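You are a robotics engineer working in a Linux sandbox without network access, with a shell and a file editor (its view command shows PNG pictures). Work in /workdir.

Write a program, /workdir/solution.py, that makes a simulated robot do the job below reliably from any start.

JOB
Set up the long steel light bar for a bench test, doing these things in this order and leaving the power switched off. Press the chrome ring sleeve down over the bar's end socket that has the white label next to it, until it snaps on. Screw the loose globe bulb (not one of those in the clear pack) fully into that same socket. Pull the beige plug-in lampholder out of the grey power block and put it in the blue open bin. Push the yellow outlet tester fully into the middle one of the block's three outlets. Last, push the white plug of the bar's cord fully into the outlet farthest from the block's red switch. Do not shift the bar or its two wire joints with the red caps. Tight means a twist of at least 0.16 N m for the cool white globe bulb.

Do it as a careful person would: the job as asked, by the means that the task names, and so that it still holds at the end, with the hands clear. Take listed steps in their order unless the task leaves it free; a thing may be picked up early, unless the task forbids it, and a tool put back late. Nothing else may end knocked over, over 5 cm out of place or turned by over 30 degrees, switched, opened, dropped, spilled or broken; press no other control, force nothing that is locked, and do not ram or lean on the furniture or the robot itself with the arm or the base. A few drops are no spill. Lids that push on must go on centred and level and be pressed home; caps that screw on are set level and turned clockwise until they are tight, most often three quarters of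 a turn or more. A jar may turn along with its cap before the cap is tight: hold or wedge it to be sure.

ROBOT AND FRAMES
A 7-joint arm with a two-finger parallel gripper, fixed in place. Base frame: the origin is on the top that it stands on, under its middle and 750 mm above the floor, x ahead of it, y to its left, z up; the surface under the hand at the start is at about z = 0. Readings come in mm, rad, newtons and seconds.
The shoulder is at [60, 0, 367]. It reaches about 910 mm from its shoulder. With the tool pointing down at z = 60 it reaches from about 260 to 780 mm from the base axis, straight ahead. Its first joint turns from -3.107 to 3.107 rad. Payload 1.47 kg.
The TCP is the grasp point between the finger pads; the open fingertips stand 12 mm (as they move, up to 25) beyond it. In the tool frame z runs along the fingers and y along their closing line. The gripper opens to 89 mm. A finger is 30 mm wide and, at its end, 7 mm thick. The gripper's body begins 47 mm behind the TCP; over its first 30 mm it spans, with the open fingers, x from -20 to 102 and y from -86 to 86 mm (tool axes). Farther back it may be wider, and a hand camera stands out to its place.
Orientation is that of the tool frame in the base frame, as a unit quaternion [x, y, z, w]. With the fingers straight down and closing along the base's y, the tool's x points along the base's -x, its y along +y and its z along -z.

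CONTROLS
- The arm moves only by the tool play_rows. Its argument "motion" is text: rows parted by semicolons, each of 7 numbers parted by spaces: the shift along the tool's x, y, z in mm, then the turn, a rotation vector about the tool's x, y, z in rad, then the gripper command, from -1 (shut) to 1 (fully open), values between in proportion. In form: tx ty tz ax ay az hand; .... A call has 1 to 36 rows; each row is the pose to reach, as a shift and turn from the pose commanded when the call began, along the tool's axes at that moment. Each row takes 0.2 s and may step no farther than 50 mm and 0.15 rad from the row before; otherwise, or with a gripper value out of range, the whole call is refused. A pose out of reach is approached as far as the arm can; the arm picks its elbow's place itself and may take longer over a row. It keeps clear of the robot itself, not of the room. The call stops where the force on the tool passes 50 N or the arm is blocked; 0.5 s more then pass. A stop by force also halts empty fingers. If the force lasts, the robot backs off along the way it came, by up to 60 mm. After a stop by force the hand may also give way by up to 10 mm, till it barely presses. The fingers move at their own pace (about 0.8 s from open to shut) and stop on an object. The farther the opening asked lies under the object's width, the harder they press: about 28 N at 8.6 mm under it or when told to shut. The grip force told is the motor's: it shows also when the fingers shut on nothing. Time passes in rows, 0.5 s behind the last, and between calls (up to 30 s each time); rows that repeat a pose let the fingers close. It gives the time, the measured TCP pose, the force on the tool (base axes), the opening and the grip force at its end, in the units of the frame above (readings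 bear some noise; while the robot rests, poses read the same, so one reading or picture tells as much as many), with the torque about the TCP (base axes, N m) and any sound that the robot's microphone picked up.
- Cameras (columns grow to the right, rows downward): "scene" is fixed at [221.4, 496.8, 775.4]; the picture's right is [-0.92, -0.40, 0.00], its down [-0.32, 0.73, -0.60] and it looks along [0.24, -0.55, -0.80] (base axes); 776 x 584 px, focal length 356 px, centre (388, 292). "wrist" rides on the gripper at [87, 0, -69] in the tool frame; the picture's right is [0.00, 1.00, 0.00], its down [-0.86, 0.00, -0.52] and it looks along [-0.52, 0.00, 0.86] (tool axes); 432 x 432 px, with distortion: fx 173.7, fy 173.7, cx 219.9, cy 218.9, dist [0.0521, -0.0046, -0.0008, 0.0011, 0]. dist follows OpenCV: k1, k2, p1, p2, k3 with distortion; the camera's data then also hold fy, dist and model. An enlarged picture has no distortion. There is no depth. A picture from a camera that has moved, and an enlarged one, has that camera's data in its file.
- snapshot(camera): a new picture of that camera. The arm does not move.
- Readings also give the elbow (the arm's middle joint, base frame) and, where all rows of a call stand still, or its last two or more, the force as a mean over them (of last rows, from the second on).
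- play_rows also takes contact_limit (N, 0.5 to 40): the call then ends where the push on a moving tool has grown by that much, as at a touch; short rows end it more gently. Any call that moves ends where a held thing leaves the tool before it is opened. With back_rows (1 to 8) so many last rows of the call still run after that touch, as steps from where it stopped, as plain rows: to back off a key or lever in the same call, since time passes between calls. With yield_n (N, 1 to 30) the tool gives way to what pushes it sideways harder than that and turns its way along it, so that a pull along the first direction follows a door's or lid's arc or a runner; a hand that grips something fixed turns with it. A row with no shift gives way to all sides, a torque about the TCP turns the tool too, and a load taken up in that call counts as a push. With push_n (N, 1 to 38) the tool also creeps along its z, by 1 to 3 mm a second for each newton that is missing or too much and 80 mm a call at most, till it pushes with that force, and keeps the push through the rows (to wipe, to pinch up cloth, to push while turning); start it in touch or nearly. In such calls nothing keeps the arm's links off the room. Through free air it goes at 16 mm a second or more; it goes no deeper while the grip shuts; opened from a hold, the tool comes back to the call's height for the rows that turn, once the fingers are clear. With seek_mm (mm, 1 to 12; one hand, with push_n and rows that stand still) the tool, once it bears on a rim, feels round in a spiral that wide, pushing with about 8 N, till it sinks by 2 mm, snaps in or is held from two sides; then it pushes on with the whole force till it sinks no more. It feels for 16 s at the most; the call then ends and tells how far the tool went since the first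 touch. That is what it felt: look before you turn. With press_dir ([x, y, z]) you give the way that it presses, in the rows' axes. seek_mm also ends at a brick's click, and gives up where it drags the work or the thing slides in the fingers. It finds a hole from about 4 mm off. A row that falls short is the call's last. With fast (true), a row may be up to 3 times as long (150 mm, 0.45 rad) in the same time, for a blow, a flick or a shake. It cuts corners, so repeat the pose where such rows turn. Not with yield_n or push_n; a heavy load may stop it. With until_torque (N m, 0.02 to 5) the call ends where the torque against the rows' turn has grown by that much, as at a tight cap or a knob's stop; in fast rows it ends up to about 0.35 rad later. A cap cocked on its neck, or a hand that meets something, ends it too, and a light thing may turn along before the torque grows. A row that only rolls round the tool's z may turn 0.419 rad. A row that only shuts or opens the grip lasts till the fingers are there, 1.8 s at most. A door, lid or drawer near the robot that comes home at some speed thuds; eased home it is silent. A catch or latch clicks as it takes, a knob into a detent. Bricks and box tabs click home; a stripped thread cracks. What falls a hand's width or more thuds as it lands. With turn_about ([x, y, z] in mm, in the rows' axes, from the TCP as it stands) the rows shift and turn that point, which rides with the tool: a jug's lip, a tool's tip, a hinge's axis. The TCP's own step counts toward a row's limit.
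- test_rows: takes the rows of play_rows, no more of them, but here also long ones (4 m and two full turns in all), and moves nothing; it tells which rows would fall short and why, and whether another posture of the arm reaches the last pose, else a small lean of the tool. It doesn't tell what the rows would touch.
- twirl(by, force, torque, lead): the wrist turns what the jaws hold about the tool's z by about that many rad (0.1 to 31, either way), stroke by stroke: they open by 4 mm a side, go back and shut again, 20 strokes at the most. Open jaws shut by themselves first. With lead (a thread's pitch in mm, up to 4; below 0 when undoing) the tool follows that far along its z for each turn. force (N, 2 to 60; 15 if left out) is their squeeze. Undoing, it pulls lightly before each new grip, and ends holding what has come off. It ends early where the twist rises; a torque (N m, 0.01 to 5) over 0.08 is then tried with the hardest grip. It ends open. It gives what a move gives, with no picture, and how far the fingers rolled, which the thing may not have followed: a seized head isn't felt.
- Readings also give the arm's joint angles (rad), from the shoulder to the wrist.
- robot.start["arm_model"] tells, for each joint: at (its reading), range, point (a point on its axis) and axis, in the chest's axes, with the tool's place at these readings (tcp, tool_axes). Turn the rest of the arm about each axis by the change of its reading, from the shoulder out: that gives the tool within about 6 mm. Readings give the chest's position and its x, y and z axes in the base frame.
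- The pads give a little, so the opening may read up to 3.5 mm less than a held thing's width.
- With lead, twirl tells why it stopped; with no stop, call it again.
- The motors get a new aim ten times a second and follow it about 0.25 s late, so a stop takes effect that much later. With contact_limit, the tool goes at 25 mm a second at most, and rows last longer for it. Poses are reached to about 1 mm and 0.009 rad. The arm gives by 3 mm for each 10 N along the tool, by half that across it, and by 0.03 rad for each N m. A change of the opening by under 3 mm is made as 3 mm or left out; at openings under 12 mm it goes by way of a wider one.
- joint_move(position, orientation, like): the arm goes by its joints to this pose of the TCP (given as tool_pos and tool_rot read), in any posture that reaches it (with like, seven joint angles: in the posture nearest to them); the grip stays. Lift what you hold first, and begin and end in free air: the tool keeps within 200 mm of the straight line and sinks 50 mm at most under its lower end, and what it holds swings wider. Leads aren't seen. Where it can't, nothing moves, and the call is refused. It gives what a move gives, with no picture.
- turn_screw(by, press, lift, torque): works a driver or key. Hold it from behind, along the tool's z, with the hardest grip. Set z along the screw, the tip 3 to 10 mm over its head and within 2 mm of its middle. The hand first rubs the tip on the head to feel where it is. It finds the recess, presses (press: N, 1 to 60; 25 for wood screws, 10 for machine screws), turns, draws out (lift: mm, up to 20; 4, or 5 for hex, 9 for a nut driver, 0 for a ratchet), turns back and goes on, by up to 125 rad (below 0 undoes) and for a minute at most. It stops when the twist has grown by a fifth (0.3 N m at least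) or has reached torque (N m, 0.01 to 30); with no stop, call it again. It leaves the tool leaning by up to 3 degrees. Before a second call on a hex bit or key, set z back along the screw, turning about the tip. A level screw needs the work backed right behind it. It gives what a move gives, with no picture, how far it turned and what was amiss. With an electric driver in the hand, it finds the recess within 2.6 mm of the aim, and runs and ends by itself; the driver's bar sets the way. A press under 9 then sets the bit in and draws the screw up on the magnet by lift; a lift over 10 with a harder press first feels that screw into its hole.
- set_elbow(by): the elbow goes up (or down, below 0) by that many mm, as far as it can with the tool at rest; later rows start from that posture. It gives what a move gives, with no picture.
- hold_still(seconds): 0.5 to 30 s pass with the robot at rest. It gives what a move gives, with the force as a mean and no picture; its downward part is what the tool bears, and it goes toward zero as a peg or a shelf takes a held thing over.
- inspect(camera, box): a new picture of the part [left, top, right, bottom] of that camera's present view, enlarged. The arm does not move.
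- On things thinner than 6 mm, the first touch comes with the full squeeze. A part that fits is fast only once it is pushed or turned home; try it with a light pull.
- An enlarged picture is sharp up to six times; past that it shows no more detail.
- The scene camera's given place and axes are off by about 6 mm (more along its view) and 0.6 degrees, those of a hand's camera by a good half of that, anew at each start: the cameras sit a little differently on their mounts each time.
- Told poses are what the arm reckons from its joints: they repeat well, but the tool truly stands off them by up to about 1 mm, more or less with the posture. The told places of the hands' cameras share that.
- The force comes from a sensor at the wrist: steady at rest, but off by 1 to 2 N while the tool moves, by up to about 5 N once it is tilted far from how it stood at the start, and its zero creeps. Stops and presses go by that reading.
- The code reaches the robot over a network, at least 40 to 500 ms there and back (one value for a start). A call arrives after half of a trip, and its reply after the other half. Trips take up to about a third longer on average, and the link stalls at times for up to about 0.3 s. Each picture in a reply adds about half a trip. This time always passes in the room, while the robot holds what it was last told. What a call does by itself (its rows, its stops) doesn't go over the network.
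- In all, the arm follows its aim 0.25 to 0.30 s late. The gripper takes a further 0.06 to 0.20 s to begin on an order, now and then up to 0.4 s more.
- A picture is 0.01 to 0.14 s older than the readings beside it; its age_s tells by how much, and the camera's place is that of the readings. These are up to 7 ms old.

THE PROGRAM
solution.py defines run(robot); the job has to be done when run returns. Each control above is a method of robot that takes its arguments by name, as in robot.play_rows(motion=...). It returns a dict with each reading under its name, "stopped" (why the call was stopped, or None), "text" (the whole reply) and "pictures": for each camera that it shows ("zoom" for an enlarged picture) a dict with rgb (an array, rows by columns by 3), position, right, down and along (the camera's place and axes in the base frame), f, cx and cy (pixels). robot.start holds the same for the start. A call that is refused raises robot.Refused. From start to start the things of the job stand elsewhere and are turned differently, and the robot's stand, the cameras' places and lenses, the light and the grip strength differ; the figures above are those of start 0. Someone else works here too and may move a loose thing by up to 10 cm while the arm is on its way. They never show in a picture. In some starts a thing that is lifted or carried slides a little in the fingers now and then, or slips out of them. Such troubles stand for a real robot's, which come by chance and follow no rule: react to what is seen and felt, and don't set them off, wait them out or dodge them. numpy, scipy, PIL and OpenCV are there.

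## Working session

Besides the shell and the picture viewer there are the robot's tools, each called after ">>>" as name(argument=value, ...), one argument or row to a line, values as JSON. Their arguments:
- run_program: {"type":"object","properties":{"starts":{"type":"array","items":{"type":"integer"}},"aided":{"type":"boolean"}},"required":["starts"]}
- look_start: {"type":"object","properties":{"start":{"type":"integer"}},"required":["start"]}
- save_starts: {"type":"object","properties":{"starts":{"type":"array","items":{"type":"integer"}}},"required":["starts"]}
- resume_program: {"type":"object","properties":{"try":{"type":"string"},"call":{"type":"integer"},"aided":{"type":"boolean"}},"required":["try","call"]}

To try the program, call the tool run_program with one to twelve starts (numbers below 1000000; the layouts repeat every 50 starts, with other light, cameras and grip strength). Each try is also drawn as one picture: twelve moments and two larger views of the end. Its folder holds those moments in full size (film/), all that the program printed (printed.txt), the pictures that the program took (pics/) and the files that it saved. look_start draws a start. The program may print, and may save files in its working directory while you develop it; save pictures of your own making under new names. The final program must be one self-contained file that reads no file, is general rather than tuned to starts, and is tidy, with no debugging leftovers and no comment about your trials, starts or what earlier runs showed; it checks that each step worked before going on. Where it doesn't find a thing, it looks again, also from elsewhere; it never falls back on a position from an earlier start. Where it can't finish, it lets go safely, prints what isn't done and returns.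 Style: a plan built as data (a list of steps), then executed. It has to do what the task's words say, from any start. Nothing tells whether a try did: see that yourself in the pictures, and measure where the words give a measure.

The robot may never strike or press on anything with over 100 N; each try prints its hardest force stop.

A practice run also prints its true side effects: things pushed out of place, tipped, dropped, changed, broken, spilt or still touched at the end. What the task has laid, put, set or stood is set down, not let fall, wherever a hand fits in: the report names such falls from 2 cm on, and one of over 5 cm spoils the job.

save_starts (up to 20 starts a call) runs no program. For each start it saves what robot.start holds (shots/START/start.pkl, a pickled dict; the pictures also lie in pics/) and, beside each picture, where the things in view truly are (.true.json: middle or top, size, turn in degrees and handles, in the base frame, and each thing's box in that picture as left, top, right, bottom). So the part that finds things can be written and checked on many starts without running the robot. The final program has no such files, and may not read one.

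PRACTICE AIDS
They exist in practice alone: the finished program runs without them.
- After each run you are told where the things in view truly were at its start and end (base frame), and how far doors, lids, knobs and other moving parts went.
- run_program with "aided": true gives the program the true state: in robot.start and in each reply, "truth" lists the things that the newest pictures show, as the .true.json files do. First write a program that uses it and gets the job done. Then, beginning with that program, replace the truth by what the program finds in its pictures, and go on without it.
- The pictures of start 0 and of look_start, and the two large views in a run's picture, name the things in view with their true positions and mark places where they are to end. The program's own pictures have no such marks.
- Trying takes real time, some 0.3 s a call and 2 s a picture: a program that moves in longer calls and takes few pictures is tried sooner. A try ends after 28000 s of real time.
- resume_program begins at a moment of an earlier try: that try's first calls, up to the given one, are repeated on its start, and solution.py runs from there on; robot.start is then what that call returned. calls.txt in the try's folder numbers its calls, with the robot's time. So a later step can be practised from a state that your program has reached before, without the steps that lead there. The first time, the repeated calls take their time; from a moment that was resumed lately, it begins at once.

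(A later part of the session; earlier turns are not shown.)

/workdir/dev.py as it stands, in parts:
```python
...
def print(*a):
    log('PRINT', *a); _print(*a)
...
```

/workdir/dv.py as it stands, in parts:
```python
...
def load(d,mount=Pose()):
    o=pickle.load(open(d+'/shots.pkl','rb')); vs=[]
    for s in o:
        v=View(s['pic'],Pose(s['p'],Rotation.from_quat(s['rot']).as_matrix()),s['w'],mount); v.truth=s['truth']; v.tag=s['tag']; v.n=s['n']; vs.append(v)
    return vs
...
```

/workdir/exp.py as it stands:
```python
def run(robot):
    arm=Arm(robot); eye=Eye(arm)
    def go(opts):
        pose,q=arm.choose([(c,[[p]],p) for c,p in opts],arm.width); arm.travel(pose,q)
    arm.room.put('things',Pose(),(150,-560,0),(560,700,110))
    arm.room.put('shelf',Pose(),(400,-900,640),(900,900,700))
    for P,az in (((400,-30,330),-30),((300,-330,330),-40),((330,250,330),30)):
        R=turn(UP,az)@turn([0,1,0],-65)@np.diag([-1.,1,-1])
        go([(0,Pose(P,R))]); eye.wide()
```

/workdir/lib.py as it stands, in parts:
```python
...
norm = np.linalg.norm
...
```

```bash
cd /workdir; cat > t70.py <<'E'
# cap pictures of final-build runs: first and last, laid out from above, with the red blobs' shifts
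import sys,glob,json,re,os,cv2,numpy as np
from scipy import ndimage
T=[]
for d in sorted(glob.glob('runs/'+sys.argv[1]+'*')):
    lay={}; pics=[]
    for f in sorted(glob.glob(d+'/pics/*_zoom.json')):
        j=json.load(open(f)); im=cv2.imread(f[:-4]+'png'); g=np.log(im.astype(np.float32)+14)
        red=(g[...,2]-g[...,1]>0.5)&(np.abs(g[...,1]-g[...,0])<0.4)
        if red.sum()<150: continue
        p,R=np.array(j['position']),np.array([j['right'],j['down'],j['along']]); v,u=np.nonzero(red)
        ray=np.c_[(u+.5-j['cx'])/j['f'],(v+.5-j['cy'])/j['f'],np.ones(len(u))]@R; P=p+ray*((8-p[2])/ray[:,2:])
        c=p+R[2]*((8-p[2])/R[2,2]); m=np.median(P,axis=0)
        if m[1]>300 and np.linalg.norm(m-c)<45 and abs(j['f']*130/280/216-1)<0.3: pics.append((f,j,im,m))
    if not pics: print(d,'none'); continue
    o=pics[0][3]; out=[]; cs=[]
    for f,j,im,m in pics[0],pics[-1]:
        p,R=np.array(j['position']),np.array([j['right'],j['down'],j['along']]); s=np.arange(-60,60,0.5)
        G=o+np.dstack([*np.meshgrid(s,-s),np.zeros((240,240))]); L=(G-p)@R.T; px=(L[...,:2]/L[...,2:]*j['f']+[j['cx']-.5,j['cy']-.5]).astype(np.float32)
        t=cv2.remap(im,px,None,cv2.INTER_LINEAR); g=np.log(t.astype(np.float32)+14); red=(g[...,2]-g[...,1]>0.5); Q=G[red][:,:2]
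        c=Q[[Q[:,1].argmin(),Q[:,1].argmax()]]
        for _ in range(20):
            k=np.linalg.norm(Q[:,None]-c,axis=2).argmin(axis=1); c=np.array([Q[k==i].mean(axis=0) for i in (0,1)])
        cs.append(c); t=(255*(t/255.)**0.7).astype(np.uint8)
        for x,y in cs[0]: cv2.drawMarker(t,(int((x-o[0]+60)*2),int((o[1]-y+60)*2)),(0,255,0),0,8)
        cv2.putText(t,d.split('start')[1]+' #'+os.path.basename(f)[:3],(2,14),0,.5,(0,255,255)); out.append(t)
    print(d[5:],len(pics),'cap shifts',np.linalg.norm(cs[1]-cs[0],axis=1).round(0)); T.append(np.vstack(out))
while len(T)%5: T.append(T[0]*0)
cv2.imwrite('v/s.png',np.vstack([np.hstack(T[i:i+5]) for i in range(0,len(T),5)]))
E
python t70.py 106
```

```text
106_start45 5 cap shifts [7. 5.]
106_start46 5 cap shifts [6. 4.]
106_start47 3 cap shifts [8. 6.]
106_start48 5 cap shifts [6. 4.]
106_start49 6 cap shifts [6. 3.]
106_start736 3 cap shifts [8. 9.]
106_start738 7 cap shifts [10.  2.]
106_start739 5 cap shifts [7. 4.]
106_start743 7 cap shifts [3. 4.]
106_start744 5 cap shifts [6. 3.]
```

View /workdir/v/s.png

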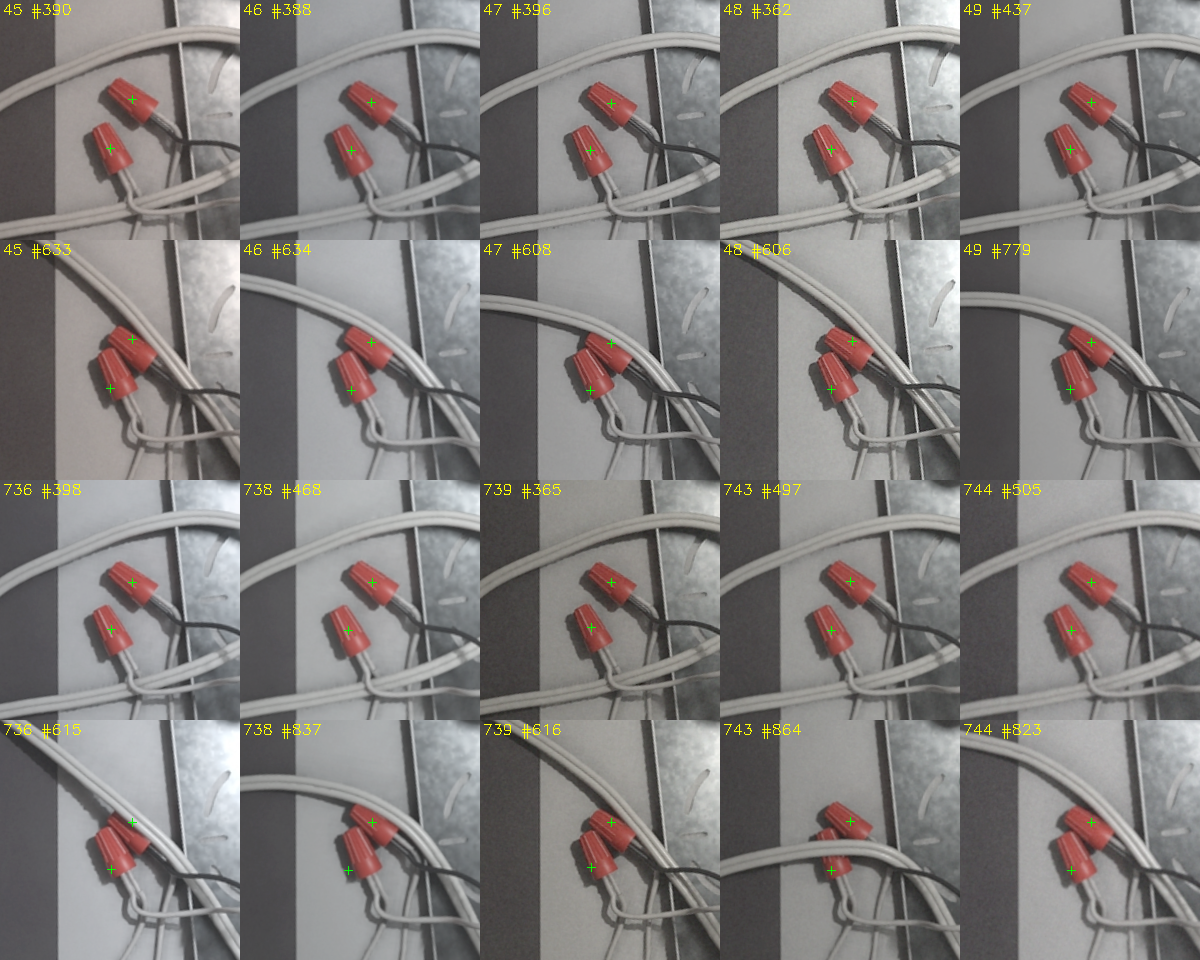

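```bash
cd /workdir; cp solution.py solution_v7.py; echo "LAST=6" > hooks.py; ./build.sh dev; grep -ln "sleeve" *.py | head -30; ls src_v1; grep -n "def press_sleeve" -A32 src_v1/6_job.py | head -50
```

```text
2186 solution.py
dev.py
fake.py
lib.py
solution.py
solution_v7.py
t34.py
t4.py
t42.py
tab2.py
tab3.py
1_geometry.py
2_arm.py
3_eye.py
4_things.py
5_bench.py
6_job.py
114:    def press_sleeve(self):
115-        arm = self.arm
116-        socket = self.find_socket()
117-        self.fetch(SLEEVE, SLEEVE_HOLDS, socket)
118-        seat = self.carry([(0, pose) for pose in turned(Pose(socket + 2.5 * UP))], skip=["sockets", "bar"])
119-        self.line_up(seat, 26)
120-        arm.listen()
121-        if self.touch_down(seat, force=3) > 6:
122-            raise Trouble("the sleeve caught on the socket's rim")
123-        # The snap takes more force than the fingers can keep up, so the push is a brisk one.
124-        run_up, follow = (50, 24) if self.blows else (16, 20)
125-        self.blows += 1
126-        if not arm.heard("snap"):
127-            arm.line(arm.pose.raised(run_up), stride=10)
128-            self.check_hold()
129-            arm.nudge(-(run_up + follow) * UP, fast=run_up + follow > 50)
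130-        if not arm.heard("snap"):
131-            raise Trouble("the sleeve did not snap on")
132-        self.let_go()
133-        self.note(SLEEVE, seat)
134-
135-    def set_bulb(self):
136-        socket = self.find_socket()
137-        self.fetch(BULB, BULB_HOLDS, socket)
138-        seat = self.carry([(0, pose) for pose in turned(Pose(socket + 44.5 * UP))])
139-        self.line_up(seat, 25)
140-        if self.touch_down(seat, force=3) > 6:
141-            raise Trouble("the bulb did not go into the socket")
142-        self.arm.nudge(-UP)
143-        self.roll(min(2.5, 2.7 - self.arm.q[6]), 0.2, lead=BULB_PITCH, until_torque=0.1)
144-        self.let_go()
145-
146-    def tighten_bulb(self):
```

>>> run_program(
  starts=[49,744],
  aided=true,
)

```text
start 49: the program ran to its end; ended at 202 s after 137 calls; force stops 0; side effects: none; picture: runs/107_start49/film.png
truly, at the start (base frame, mm): fourth lampholder middle [279.0, 153.0, 17.0], turned to 0.0 degrees (shut -2.0, open 2.0); plug-in lampholder middle [240.0, -345.0, 53.0], turned -90.0 degrees; outlet tester middle [328.0, -141.0, 14.0], turned -107.0 degrees; middle bench outlet middle [240.0, -295.0, 31.0], turned -90.0 degrees; extension cord plug middle [71.0, 270.0, 8.0], turned -91.0 degrees; left bench outlet middle [240.0, -245.0, 31.0], turned -90.0 degrees; packed mirror middle [623.0, 307.0, 280.0], turned -90.0 degrees; mounting crossbar middle [375.0, 159.0, 1.0], turned -111.0 degrees; cool white globe bulb middle [440.0, 0.0, 50.0], turned -90.0 degrees; chrome socket sleeve middle [448.0, 227.0, 11.0], turned -90.0 degrees; black lead middle [251.0, 312.0, 34.0]; third lampholder middle [264.0, 297.0, 17.0], turned to 0.0 degrees (shut -2.0, open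 2.0); white lead middle [244.0, 316.0, 30.0]; extension cord middle [169.0, 202.0, 5.0]; split cord end middle [188.0, 238.0, 2.0], turned -90.0 degrees; live cord tail middle [197.0, 301.0, 3.0]
truly, at the end (base frame, mm): fourth lampholder middle [281.0, 156.0, 17.0], turned to -0.1 degrees (shut -2.0, open 2.0); plug-in lampholder middle [240.0, -345.0, 53.0], turned -90.0 degrees; outlet tester middle [328.0, -141.0, 14.0], turned -107.0 degrees; middle bench outlet middle [240.0, -295.0, 31.0], turned -90.0 degrees; extension cord plug middle [71.0, 270.0, 8.0], turned -91.0 degrees; left bench outlet middle [240.0, -245.0, 31.0], turned -90.0 degrees; cool white globe bulb middle [281.0, 156.0, 66.0], turned -80.0 degrees; chrome socket sleeve middle [281.0, 156.0, 33.0], turned -91.0 degrees; mounting crossbar middle [375.0, 159.0, 1.0], turned -111.0 degrees; extension cord middle [169.0, 202.0, 5.0]; black lead middle [251.0, 314.0, 34.0]; split cord end middle [188.0, 238.0, 2.0], turned -90.0 degrees; third lampholder middle [265.0, 300.0, 17.0], turned to -0.0 degrees (shut -2.0, open 2.0); white lead middle [244.0, 317.0, 30.0]; neutral cord tail middle [181.0, 285.0, 3.0]; live cord tail middle [197.0, 301.0, 3.0]
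truly, parts that move: fourth lampholder turns from -2 (shut) to 2 (open) degrees: 0 at the start, -0.1 to 0 on the way, -0.1 at the end; third lampholder turns from -2 (shut) to 2 (open) degrees: 0 at the start, 0 to 0 on the way, -0 at the end; test button slides from 0 (shut) to 3 (open) mm: -0 at the start, -0 to -0 on the way, -0 at the end; power block switch turns from -12 (shut) to 12 (open) degrees: -12 at the start, -12 to -12 on the way, -12 at the end; dimmer knob turns from -135 (shut) to 135 (open) degrees: 135 at the start, 135 to 135 on the way, 135 at the end; reset button slides from 0 (shut) to 3 (open) mm: -0 at the start, -0 to -0 on the way, -0 at the end; glass cleaner trigger turns from 0 (shut) to 20 (open) degrees: -0 at the start, -0 to -0 on the way, -0 at the end; voltage pen button slides from 0 (shut) to 2 (open) mm: -0 at the start, -0 to -0 on the way, -0 at the end
The job is done.

start 744: the program ran to its end; ended at 244 s after 153 calls; force stops 0; side effects: none; picture: runs/107_start744/film.png
truly, at the start (base frame, mm): fourth lampholder middle [279.0, 153.0, 17.0], turned to 0.0 degrees (shut -2.0, open 2.0); plug-in lampholder middle [240.0, -345.0, 53.0], turned -90.0 degrees; parts bin top [439.0, -314.0, 4.0], turned -175.0 degrees; outlet tester middle [328.0, -141.0, 14.0], turned -107.0 degrees; middle bench outlet middle [240.0, -295.0, 31.0], turned -90.0 degrees; extension cord plug middle [71.0, 270.0, 8.0], turned -91.0 degrees; left bench outlet middle [240.0, -245.0, 31.0], turned -90.0 degrees; cool white globe bulb middle [440.0, 0.0, 50.0], turned -90.0 degrees; packed mirror middle [623.0, 307.0, 280.0], turned -90.0 degrees; mounting crossbar middle [375.0, 159.0, 1.0], turned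 -111.0 degrees; chrome socket sleeve middle [448.0, 227.0, 11.0], turned -90.0 degrees; parts dish middle [590.0, -255.0, 21.0], turned -90.0 degrees; battery cap middle [324.0, -227.0, 10.0], turned 99.0 degrees
truly, at the end (base frame, mm): fourth lampholder middle [280.0, 156.0, 17.0], turned to -0.1 degrees (shut -2.0, open 2.0); plug-in lampholder middle [240.0, -345.0, 53.0], turned -90.0 degrees; parts bin top [439.0, -314.0, 4.0], turned -175.0 degrees; outlet tester middle [328.0, -141.0, 14.0], turned -107.0 degrees; middle bench outlet middle [240.0, -295.0, 31.0], turned -90.0 degrees; extension cord plug middle [71.0, 270.0, 8.0], turned -91.0 degrees; left bench outlet middle [240.0, -245.0, 31.0], turned -90.0 degrees; cool white globe bulb middle [280.0, 156.0, 66.0], turned -84.0 degrees; chrome socket sleeve middle [280.0, 156.0, 33.0], turned -85.0 degrees; mounting crossbar middle [375.0, 159.0, 1.0], turned -111.0 degrees; extension cord middle [169.0, 203.0, 5.0]; black lead middle [251.0, 314.0, 34.0]; split cord end middle [188.0, 238.0, 2.0], turned -90.0 degrees; third lampholder middle [264.0, 301.0, 17.0], turned to -0.0 degrees (shut -2.0, open 2.0); white lead middle [244.0, 318.0, 30.0]; neutral cord tail middle [181.0, 285.0, 3.0]
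truly, parts that move: fourth lampholder turns from -2 (shut) to 2 (open) degrees: 0 at the start, -0.1 to 0.1 on the way, -0.1 at the end; voltage pen button slides from 0 (shut) to 2 (open) mm: -0 at the start, -0 to -0 on the way, -0 at the end; power block switch turns from -12 (shut) to 12 (open) degrees: -12 at the start, -12 to -12 on the way, -12 at the end; dimmer knob turns from -135 (shut) to 135 (open) degrees: 135 at the start, 135 to 135 on the way, 135 at the end; test button slides from 0 (shut) to 3 (open) mm: -0 at the start, -0 to -0 on the way, -0 at the end; reset button slides from 0 (shut) to 3 (open) mm: -0 at the start, -0 to -0 on the way, -0 at the end; third lampholder turns from -2 (shut) to 2 (open) degrees: 0 at the start, 0 to 0 on the way, -0 at the end; desk lamp shade turns from 0 (shut) to 30 (open) degrees: -0 at the start, -0 to -0 on the way, -0 at the end
The job is done.
```

```bash
cd /workdir && ls && cat build.sh && diff -r src src_v7 && echo same_src
```

```text
__pycache__
base.py
bp.py
build.sh
carryhook.py
dev.py
dv.py
e1.py
ed.py
exp.py
exp_collect.py
fake.py
fake2.py
held.py
held2.py
hm.py
hooks.py
hooks_drop.py
kin.py
lay.py
lg.sh
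lg2.sh
lib.py
log.txt
mk.sh
mont.py
mounts.pkl
off.py
om.py
pics
plan.py
pm.py
pt.py
pt2.py
pt3.py
res.py
resc.py
runs
sh.sh
shots
show.py
sm.sh
solution.py
solution_v7.py
sp.py
src
src_v1
src_v2
src_v3
src_v4
src_v5
src_v6
src_v7
start0
strandviews.pkl
t1.py
t10.py
t11.py
t12.py
t13.py
t14.py
t15.py
t16.py
t2.py
t20.py
t21.py
t22.py
t3.py
t30.py
t31.py
t32.py
t33.py
t34.py
t35.py
t36.py
t37.py
t38.py
t39.py
t4.py
t40.py
t41.py
t42.py
t43.py
t5.py
t50.py
t51.py
t52.py
t53.py
t54.py
t55.py
t56.py
t57.py
t58.py
t59.py
t6.py
t60.py
t61.py
t62.py
t63.py
t64.py
t65.py
t66.py
t67.py
t68.py
t7.py
t70.py
t8.py
t9.py
tab.py
tab2.py
tab3.py
tidyhook.py
tophook.py
tophook2.py
v
vis.py
#!/bin/bash
# build.sh final | dev | exp
cd /workdir
case $1 in
 final) cat src/*.py > solution.py;;
 dev) cat src/*.py dev.py > solution.py; [ -f hooks.py ] && cat hooks.py >> solution.py;;
 exp) cat src/*.py exp.py dev.py > solution.py; [ -f hooks.py ] && cat hooks.py >> solution.py;;
esac
cat src/*.py > lib.py
python -m py_compile solution.py && wc -l solution.py
(cd /tmp && python -c "import runpy; runpy.run_path(\"/workdir/solution.py\")") || echo IMPORT FAILED
same_src
```

```bash
cd /workdir && mv hooks.py hooks_last.txt && ./build.sh final && cmp solution.py solution_v7.py && echo identical && grep -n -i -E "trial|start [0-9]|debug|open\(|pickle|truth|imwrite|\.save\(" solution.py | head; tail -n 30 runs/107_start49/log.txt | cut -c1-220; tail -n 30 runs/107_start744/log.txt | cut -c1-220
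```

```text
2062 solution.py
identical
STEP 6 screw the bulb tight after call 111
#112 play_ tighten_bulb>grip t148 [280.1 155.  198.3] F [-0.3  0.4  0.1] M [-0.05, -0.04, -0.01] w 88.7 q [0.63, -0.49, -0.02, 2.91, -0.01, 0.72, 2.72] 
#113 joint tighten_bulb>approach>travel t150 [280.5 154.8 249. ] F [-0.3  0.6  0. ] M [-0.08, -0.04, -0.01] w 88.7 q [0.59, -0.63, 0.03, 2.83, 0.02, 0.94, 1.65] 
#114 joint tighten_bulb>approach>travel t152 [280.5 155.  199.5] F [-0.1  0.5  0.2] M [-0.06, -0.01, 0.0] w 88.7 q [0.61, -0.49, 0.0, 2.9, -0.0, 0.73, 0.61] 
#115 play_ tighten_bulb>line t157 [280.5 155.4  89.5] F [-0.1  0.8  0.1] M [-0.1, -0.02, -0.01] w 88.7 q [0.6, 0.01, 0.01, 2.95, -0.0, 0.19, 0.61] 
#116 play_ tighten_bulb>stroke>roll t159 [280.5 155.6  89.3] F [-0.2  0.2  0.3] M [-0.03, -0.02, 0.0] w 88.7 q [0.52, 0.01, 0.1, 2.95, -0.01, 0.18, -1.8] 
#117 play_ tighten_bulb>stroke>settle>line t160 [280.6 155.6  89.3] F [-0.1  0.3  0.2] M [-0.05, -0.02, 0.0] w 88.7 q [0.52, 0.01, 0.1, 2.95, -0.01, 0.18, -1.8] 
#118 play_ tighten_bulb>stroke>grip t162 [280.5 155.5  89.6] F [-0.5  0.3  0.2] M [-0.05, -0.05, 0.0] w 76.8 q [0.52, 0.01, 0.1, 2.95, -0.01, 0.18, -1.8] 
#119 play_ tighten_bulb>stroke>nudge t163 [280.5 155.5  89.6] F [-1.3 -0.2  3.2] M [-0.07, -0.02, 0.0] w 76.8 q [0.52, 0.01, 0.1, 2.95, -0.01, 0.18, -1.8] 
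#120 play_ tighten_bulb>stroke>screw>roll t169 [280.6 155.2  87.4] F [-1.1 -0.4  3.3] M [-0.03, -0.08, 0.04] w 76.8 q [0.63, 0.02, -0.02, 2.95, 0.0, 0.17, 1.79] 
#121 play_ tighten_bulb>stroke>grip t171 [280.6 155.3  86.9] F [-0.5  0.4  0.1] M [-0.06, -0.07, 0.0] w 88.7 q [0.63, 0.03, -0.02, 2.95, 0.0, 0.17, 1.79] 
#122 play_ tighten_bulb>stroke>roll t173 [280.6 155.6  86.4] F [-0.5  0.6 -0.1] M [-0.07, -0.07, -0.01] w 88.7 q [0.38, 0.03, 0.22, 2.95, -0.04, 0.16, -1.77] 
#123 play_ tighten_bulb>stroke>settle>line t174 [280.6 155.5  87.4] F [-0.5  0.4 -0.1] M [-0.07, -0.08, 0.0] w 88.7 q [0.38, 0.03, 0.22, 2.95, -0.03, 0.17, -1.77] 
#124 play_ tighten_bulb>stroke>grip t176 [280.4 155.5  87.4] F [-0.5  0.6  0.9] M [-0.12, -0.07, 0.03] w 76.8 q [0.38, 0.02, 0.23, 2.95, -0.03, 0.17, -1.78] 
#125 play_ tighten_bulb>stroke>nudge t177 [280.4 155.5  87.3] F [-1.3 -0.1  3.1] M [-0.08, -0.06, -0.03] w 76.8 q [0.38, 0.02, 0.23, 2.95, -0.03, 0.17, -1.78] 
#126 play_ tighten_bulb>stroke>screw>roll t184 [280.6 155.3  85.2] F [-1.  -0.2  3. ] M [-0.08, -0.02, 0.03] w 76.8 q [0.62, 0.04, -0.0, 2.95, 0.0, 0.16, 1.8] 
#127 play_ tighten_bulb>stroke>grip t185 [280.8 155.4  84.2] F [-0.2  0.6  0. ] M [-0.09, -0.03, -0.01] w 88.7 q [0.62, 0.04, -0.01, 2.94, 0.0, 0.16, 1.8] 
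#128 play_ tighten_bulb>stroke>roll t187 [280.5 155.3  83.9] F [-0.2  0.4 -0.1] M [-0.05, -0.03, 0.0] w 88.7 q [0.26, 0.04, 0.33, 2.95, -0.09, 0.15, -1.74] 
#129 play_ tighten_bulb>stroke>settle>line t188 [280.7 155.3  85.1] F [-0.4  0.1 -0.3] M [0.0, -0.05, 0.0] w 88.7 q [0.26, 0.04, 0.34, 2.95, -0.07, 0.16, -1.76] 
#130 play_ tighten_bulb>stroke>grip t190 [280.9 155.4  85.6] F [-0.7  0.8  0.6] M [-0.02, 0.0, -0.02] w 76.8 q [0.26, 0.04, 0.34, 2.95, -0.07, 0.16, -1.76] 
#131 play_ tighten_bulb>stroke>nudge t191 [280.9 155.4  85.5] F [-1.4 -0.9  3.8] M [-0.02, -0.03, 0.0] w 76.8 q [0.26, 0.04, 0.34, 2.95, -0.07, 0.16, -1.76] 
#132 play_ tighten_bulb>stroke>screw>roll t197 [280.4 155.5  83.9] F [-0.4  1.   0.1] M [-0.11, -0.03, -0.13] w 76.8 q [0.54, 0.04, 0.06, 2.94, -0.04, 0.15, 1.18] ['stopped in row 27: the torque grew by the amount asked;
#133 play_ tighten_bulb>stroke>screw>roll t198 [280.4 155.5  83.9] F [ 0.   0.3 -0.2] M [-0.07, -0.05, 0.18] w 76.8 q [0.55, 0.04, 0.06, 2.94, -0.04, 0.15, 1.23] 
#134 play_ tighten_bulb>stroke>screw>roll t199 [280.4 155.5  83.9] F [0.  0.  0.2] M [-0.03, -0.02, 0.22] w 76.8 q [0.55, 0.04, 0.06, 2.94, -0.04, 0.15, 1.27] 
#135 play_ tighten_bulb>stroke>screw>roll t199 [280.4 155.5  83.9] F [0.1 0.  0. ] M [-0.03, 0.01, 0.25] w 76.8 q [0.55, 0.04, 0.05, 2.94, -0.04, 0.15, 1.32] 
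#136 play_ tighten_bulb>stroke>grip t201 [280.4 155.5  83.8] F [-0.2  0.4 -0.1] M [-0.05, -0.03, 0.0] w 88.7 q [0.56, 0.04, 0.05, 2.94, -0.04, 0.15, 1.33] 
#137 play_ tighten_bulb>line t202 [279.7 155.4 184. ] F [-0.2  0.5  0. ] M [-0.07, -0.03, 0.0] w 88.7 q [0.56, -0.44, 0.06, 2.92, 0.04, 0.66, 1.28] 
NOTE screwed 12.4
PRINT The job is done.
CPU 12.813633097999999
#127 joint tighten_bulb>approach>travel t184 [279.7 153.7 251.3] F [ 0.1  0.1 -0.2] M [0.0, 0.02, 0.01] w 88.7 q [0.57, -0.64, 0.04, 2.83, 0.04, 0.95, 1.61] 
#128 joint tighten_bulb>approach>travel t186 [280.1 156.7 200.6] F [0.4 0.6 0.2] M [-0.07, 0.04, 0.01] w 88.7 q [0.62, -0.49, -0.0, 2.9, 0.0, 0.74, 0.62] 
#129 play_ tighten_bulb>line t191 [280.2 156.   90.3] F [-0.3 -0.2  0.2] M [0.04, -0.05, 0.0] w 88.7 q [0.61, 0.01, 0.01, 2.95, 0.01, 0.19, 0.61] 
#130 play_ tighten_bulb>stroke>roll t193 [280.3 156.4  90.3] F [0.  0.1 0.1] M [-0.01, 0.0, 0.0] w 88.7 q [0.54, 0.01, 0.08, 2.95, -0.0, 0.18, -1.8] 
#131 play_ tighten_bulb>stroke>settle>line t194 [280.4 156.4  90.3] F [0.  0.1 0. ] M [-0.02, -0.01, 0.0] w 88.7 q [0.54, 0.01, 0.08, 2.95, -0.0, 0.18, -1.79] 
#132 play_ tighten_bulb>stroke>grip t196 [280.  155.9  90.3] F [-0.7 -2.5  0.4] M [0.02, 0.0, 0.0] w 76.9 q [0.54, 0.01, 0.08, 2.95, -0.01, 0.19, -1.8] 
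#133 play_ tighten_bulb>stroke>nudge t197 [280.  155.9  90.3] F [-0.7 -2.5  0.4] M [0.01, 0.0, 0.01] w 76.9 q [0.54, 0.01, 0.08, 2.95, -0.01, 0.19, -1.8] 
#134 play_ tighten_bulb>stroke>screw>roll t204 [280.  155.3  88.3] F [-0.9 -2.8  1.3] M [0.03, -0.01, 0.03] w 76.9 q [0.62, 0.02, -0.0, 2.95, -0.0, 0.17, 1.8] 
#135 play_ tighten_bulb>stroke>grip t206 [280.5 156.4  88.2] F [ 0.  -0.3 -0.2] M [0.04, 0.0, -0.01] w 88.7 q [0.62, 0.02, -0.0, 2.95, -0.0, 0.17, 1.8] 
#136 play_ tighten_bulb>stroke>roll t209 [280.4 156.2  87.4] F [-0.1 -0.2  0.2] M [0.04, -0.01, 0.0] w 88.7 q [0.41, 0.03, 0.2, 2.94, -0.02, 0.18, -1.8] 
#137 play_ tighten_bulb>stroke>settle>line t210 [280.6 156.3  88.6] F [ 0.1 -0.1  0. ] M [0.02, 0.01, 0.01] w 88.7 q [0.41, 0.02, 0.2, 2.94, -0.02, 0.18, -1.8] 
#138 play_ tighten_bulb>stroke>grip t212 [280.1 155.9  88.7] F [ 0.4  0.5 -0.1] M [-0.17, 0.19, 0.02] w 76.9 q [0.41, 0.02, 0.2, 2.95, -0.01, 0.18, -1.81] 
#139 play_ tighten_bulb>stroke>nudge t213 [280.2 155.9  88.7] F [-0.2  0.2  2.7] M [-0.15, 0.23, 0.0] w 76.9 q [0.41, 0.02, 0.2, 2.95, -0.01, 0.18, -1.81] 
#140 play_ tighten_bulb>stroke>screw>roll t221 [280.3 155.7  86.6] F [-0.9 -0.4  3.5] M [0.01, 0.01, 0.03] w 76.9 q [0.6, 0.03, 0.01, 2.95, -0.0, 0.16, 1.79] 
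#141 play_ tighten_bulb>stroke>grip t222 [280.1 155.8  85.4] F [ 0.1 -0.1  0.3] M [0.01, 0.01, 0.01] w 88.3 q [0.6, 0.04, 0.01, 2.95, -0.0, 0.16, 1.79] 
#142 play_ tighten_bulb>stroke>roll t225 [280.  155.8  85.4] F [-0.2 -0.1 -0.1] M [0.03, -0.04, 0.0] w 88.3 q [0.3, 0.04, 0.3, 2.95, -0.06, 0.16, -1.76] 
#143 play_ tighten_bulb>stroke>settle>line t226 [279.8 155.7  86.4] F [ 0.3 -0.1  0. ] M [0.03, 0.05, 0.0] w 88.3 q [0.3, 0.03, 0.3, 2.95, -0.05, 0.17, -1.76] 
#144 play_ tighten_bulb>stroke>grip t228 [279.9 155.8  86.7] F [-0.3  0.1  1.1] M [0.01, 0.04, 0.01] w 76.9 q [0.3, 0.03, 0.3, 2.95, -0.05, 0.17, -1.77] 
#145 play_ tighten_bulb>stroke>nudge t229 [280.  155.8  86.7] F [-0.9 -1.1  3.6] M [0.05, 0.04, -0.03] w 76.9 q [0.3, 0.03, 0.3, 2.95, -0.05, 0.17, -1.77] 
#146 play_ tighten_bulb>stroke>screw>roll t236 [280.2 155.7  84.9] F [-0.1 -0.5  0.3] M [0.04, 0.0, -0.01] w 76.9 q [0.54, 0.04, 0.07, 2.95, -0.03, 0.16, 1.16] ['stopped in row 26: the torque grew by the amount asked; th
#147 play_ tighten_bulb>stroke>screw>roll t237 [280.2 155.7  84.9] F [ 0.4 -0.7  0.1] M [0.05, 0.01, 0.16] w 76.9 q [0.54, 0.04, 0.07, 2.95, -0.03, 0.16, 1.2] 
#148 play_ tighten_bulb>stroke>screw>roll t238 [280.1 155.7  84.9] F [ 0.4 -0.6  0. ] M [0.04, 0.02, 0.19] w 76.9 q [0.55, 0.04, 0.06, 2.95, -0.03, 0.16, 1.25] 
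#149 play_ tighten_bulb>stroke>screw>roll t239 [280.1 155.7  84.9] F [ 0.3 -0.5 -0.1] M [0.03, -0.02, 0.22] w 76.9 q [0.55, 0.04, 0.06, 2.95, -0.03, 0.16, 1.3] 
#150 play_ tighten_bulb>stroke>screw>roll t240 [280.1 155.7  84.8] F [ 0.3 -0.4  0. ] M [0.04, 0.03, 0.23] w 76.9 q [0.55, 0.04, 0.06, 2.95, -0.03, 0.16, 1.35] 
#151 play_ tighten_bulb>stroke>screw>roll t241 [280.1 155.7  84.8] F [ 0.  -0.7  0.1] M [0.05, -0.03, 0.28] w 76.9 q [0.56, 0.04, 0.05, 2.95, -0.03, 0.16, 1.4] 
#152 play_ tighten_bulb>stroke>grip t243 [280.1 155.7  84.7] F [-0.3 -0.3  0. ] M [0.05, -0.05, 0.0] w 88.7 q [0.56, 0.04, 0.05, 2.95, -0.03, 0.16, 1.41] 
#153 play_ tighten_bulb>line t244 [279.3 156.  184.6] F [ 0.   0.  -0.3] M [0.02, 0.0, 0.0] w 88.7 q [0.56, -0.45, 0.06, 2.92, 0.04, 0.66, 1.36] 
NOTE screwed 12.4
PRINT The job is done.
CPU 15.293533176
```

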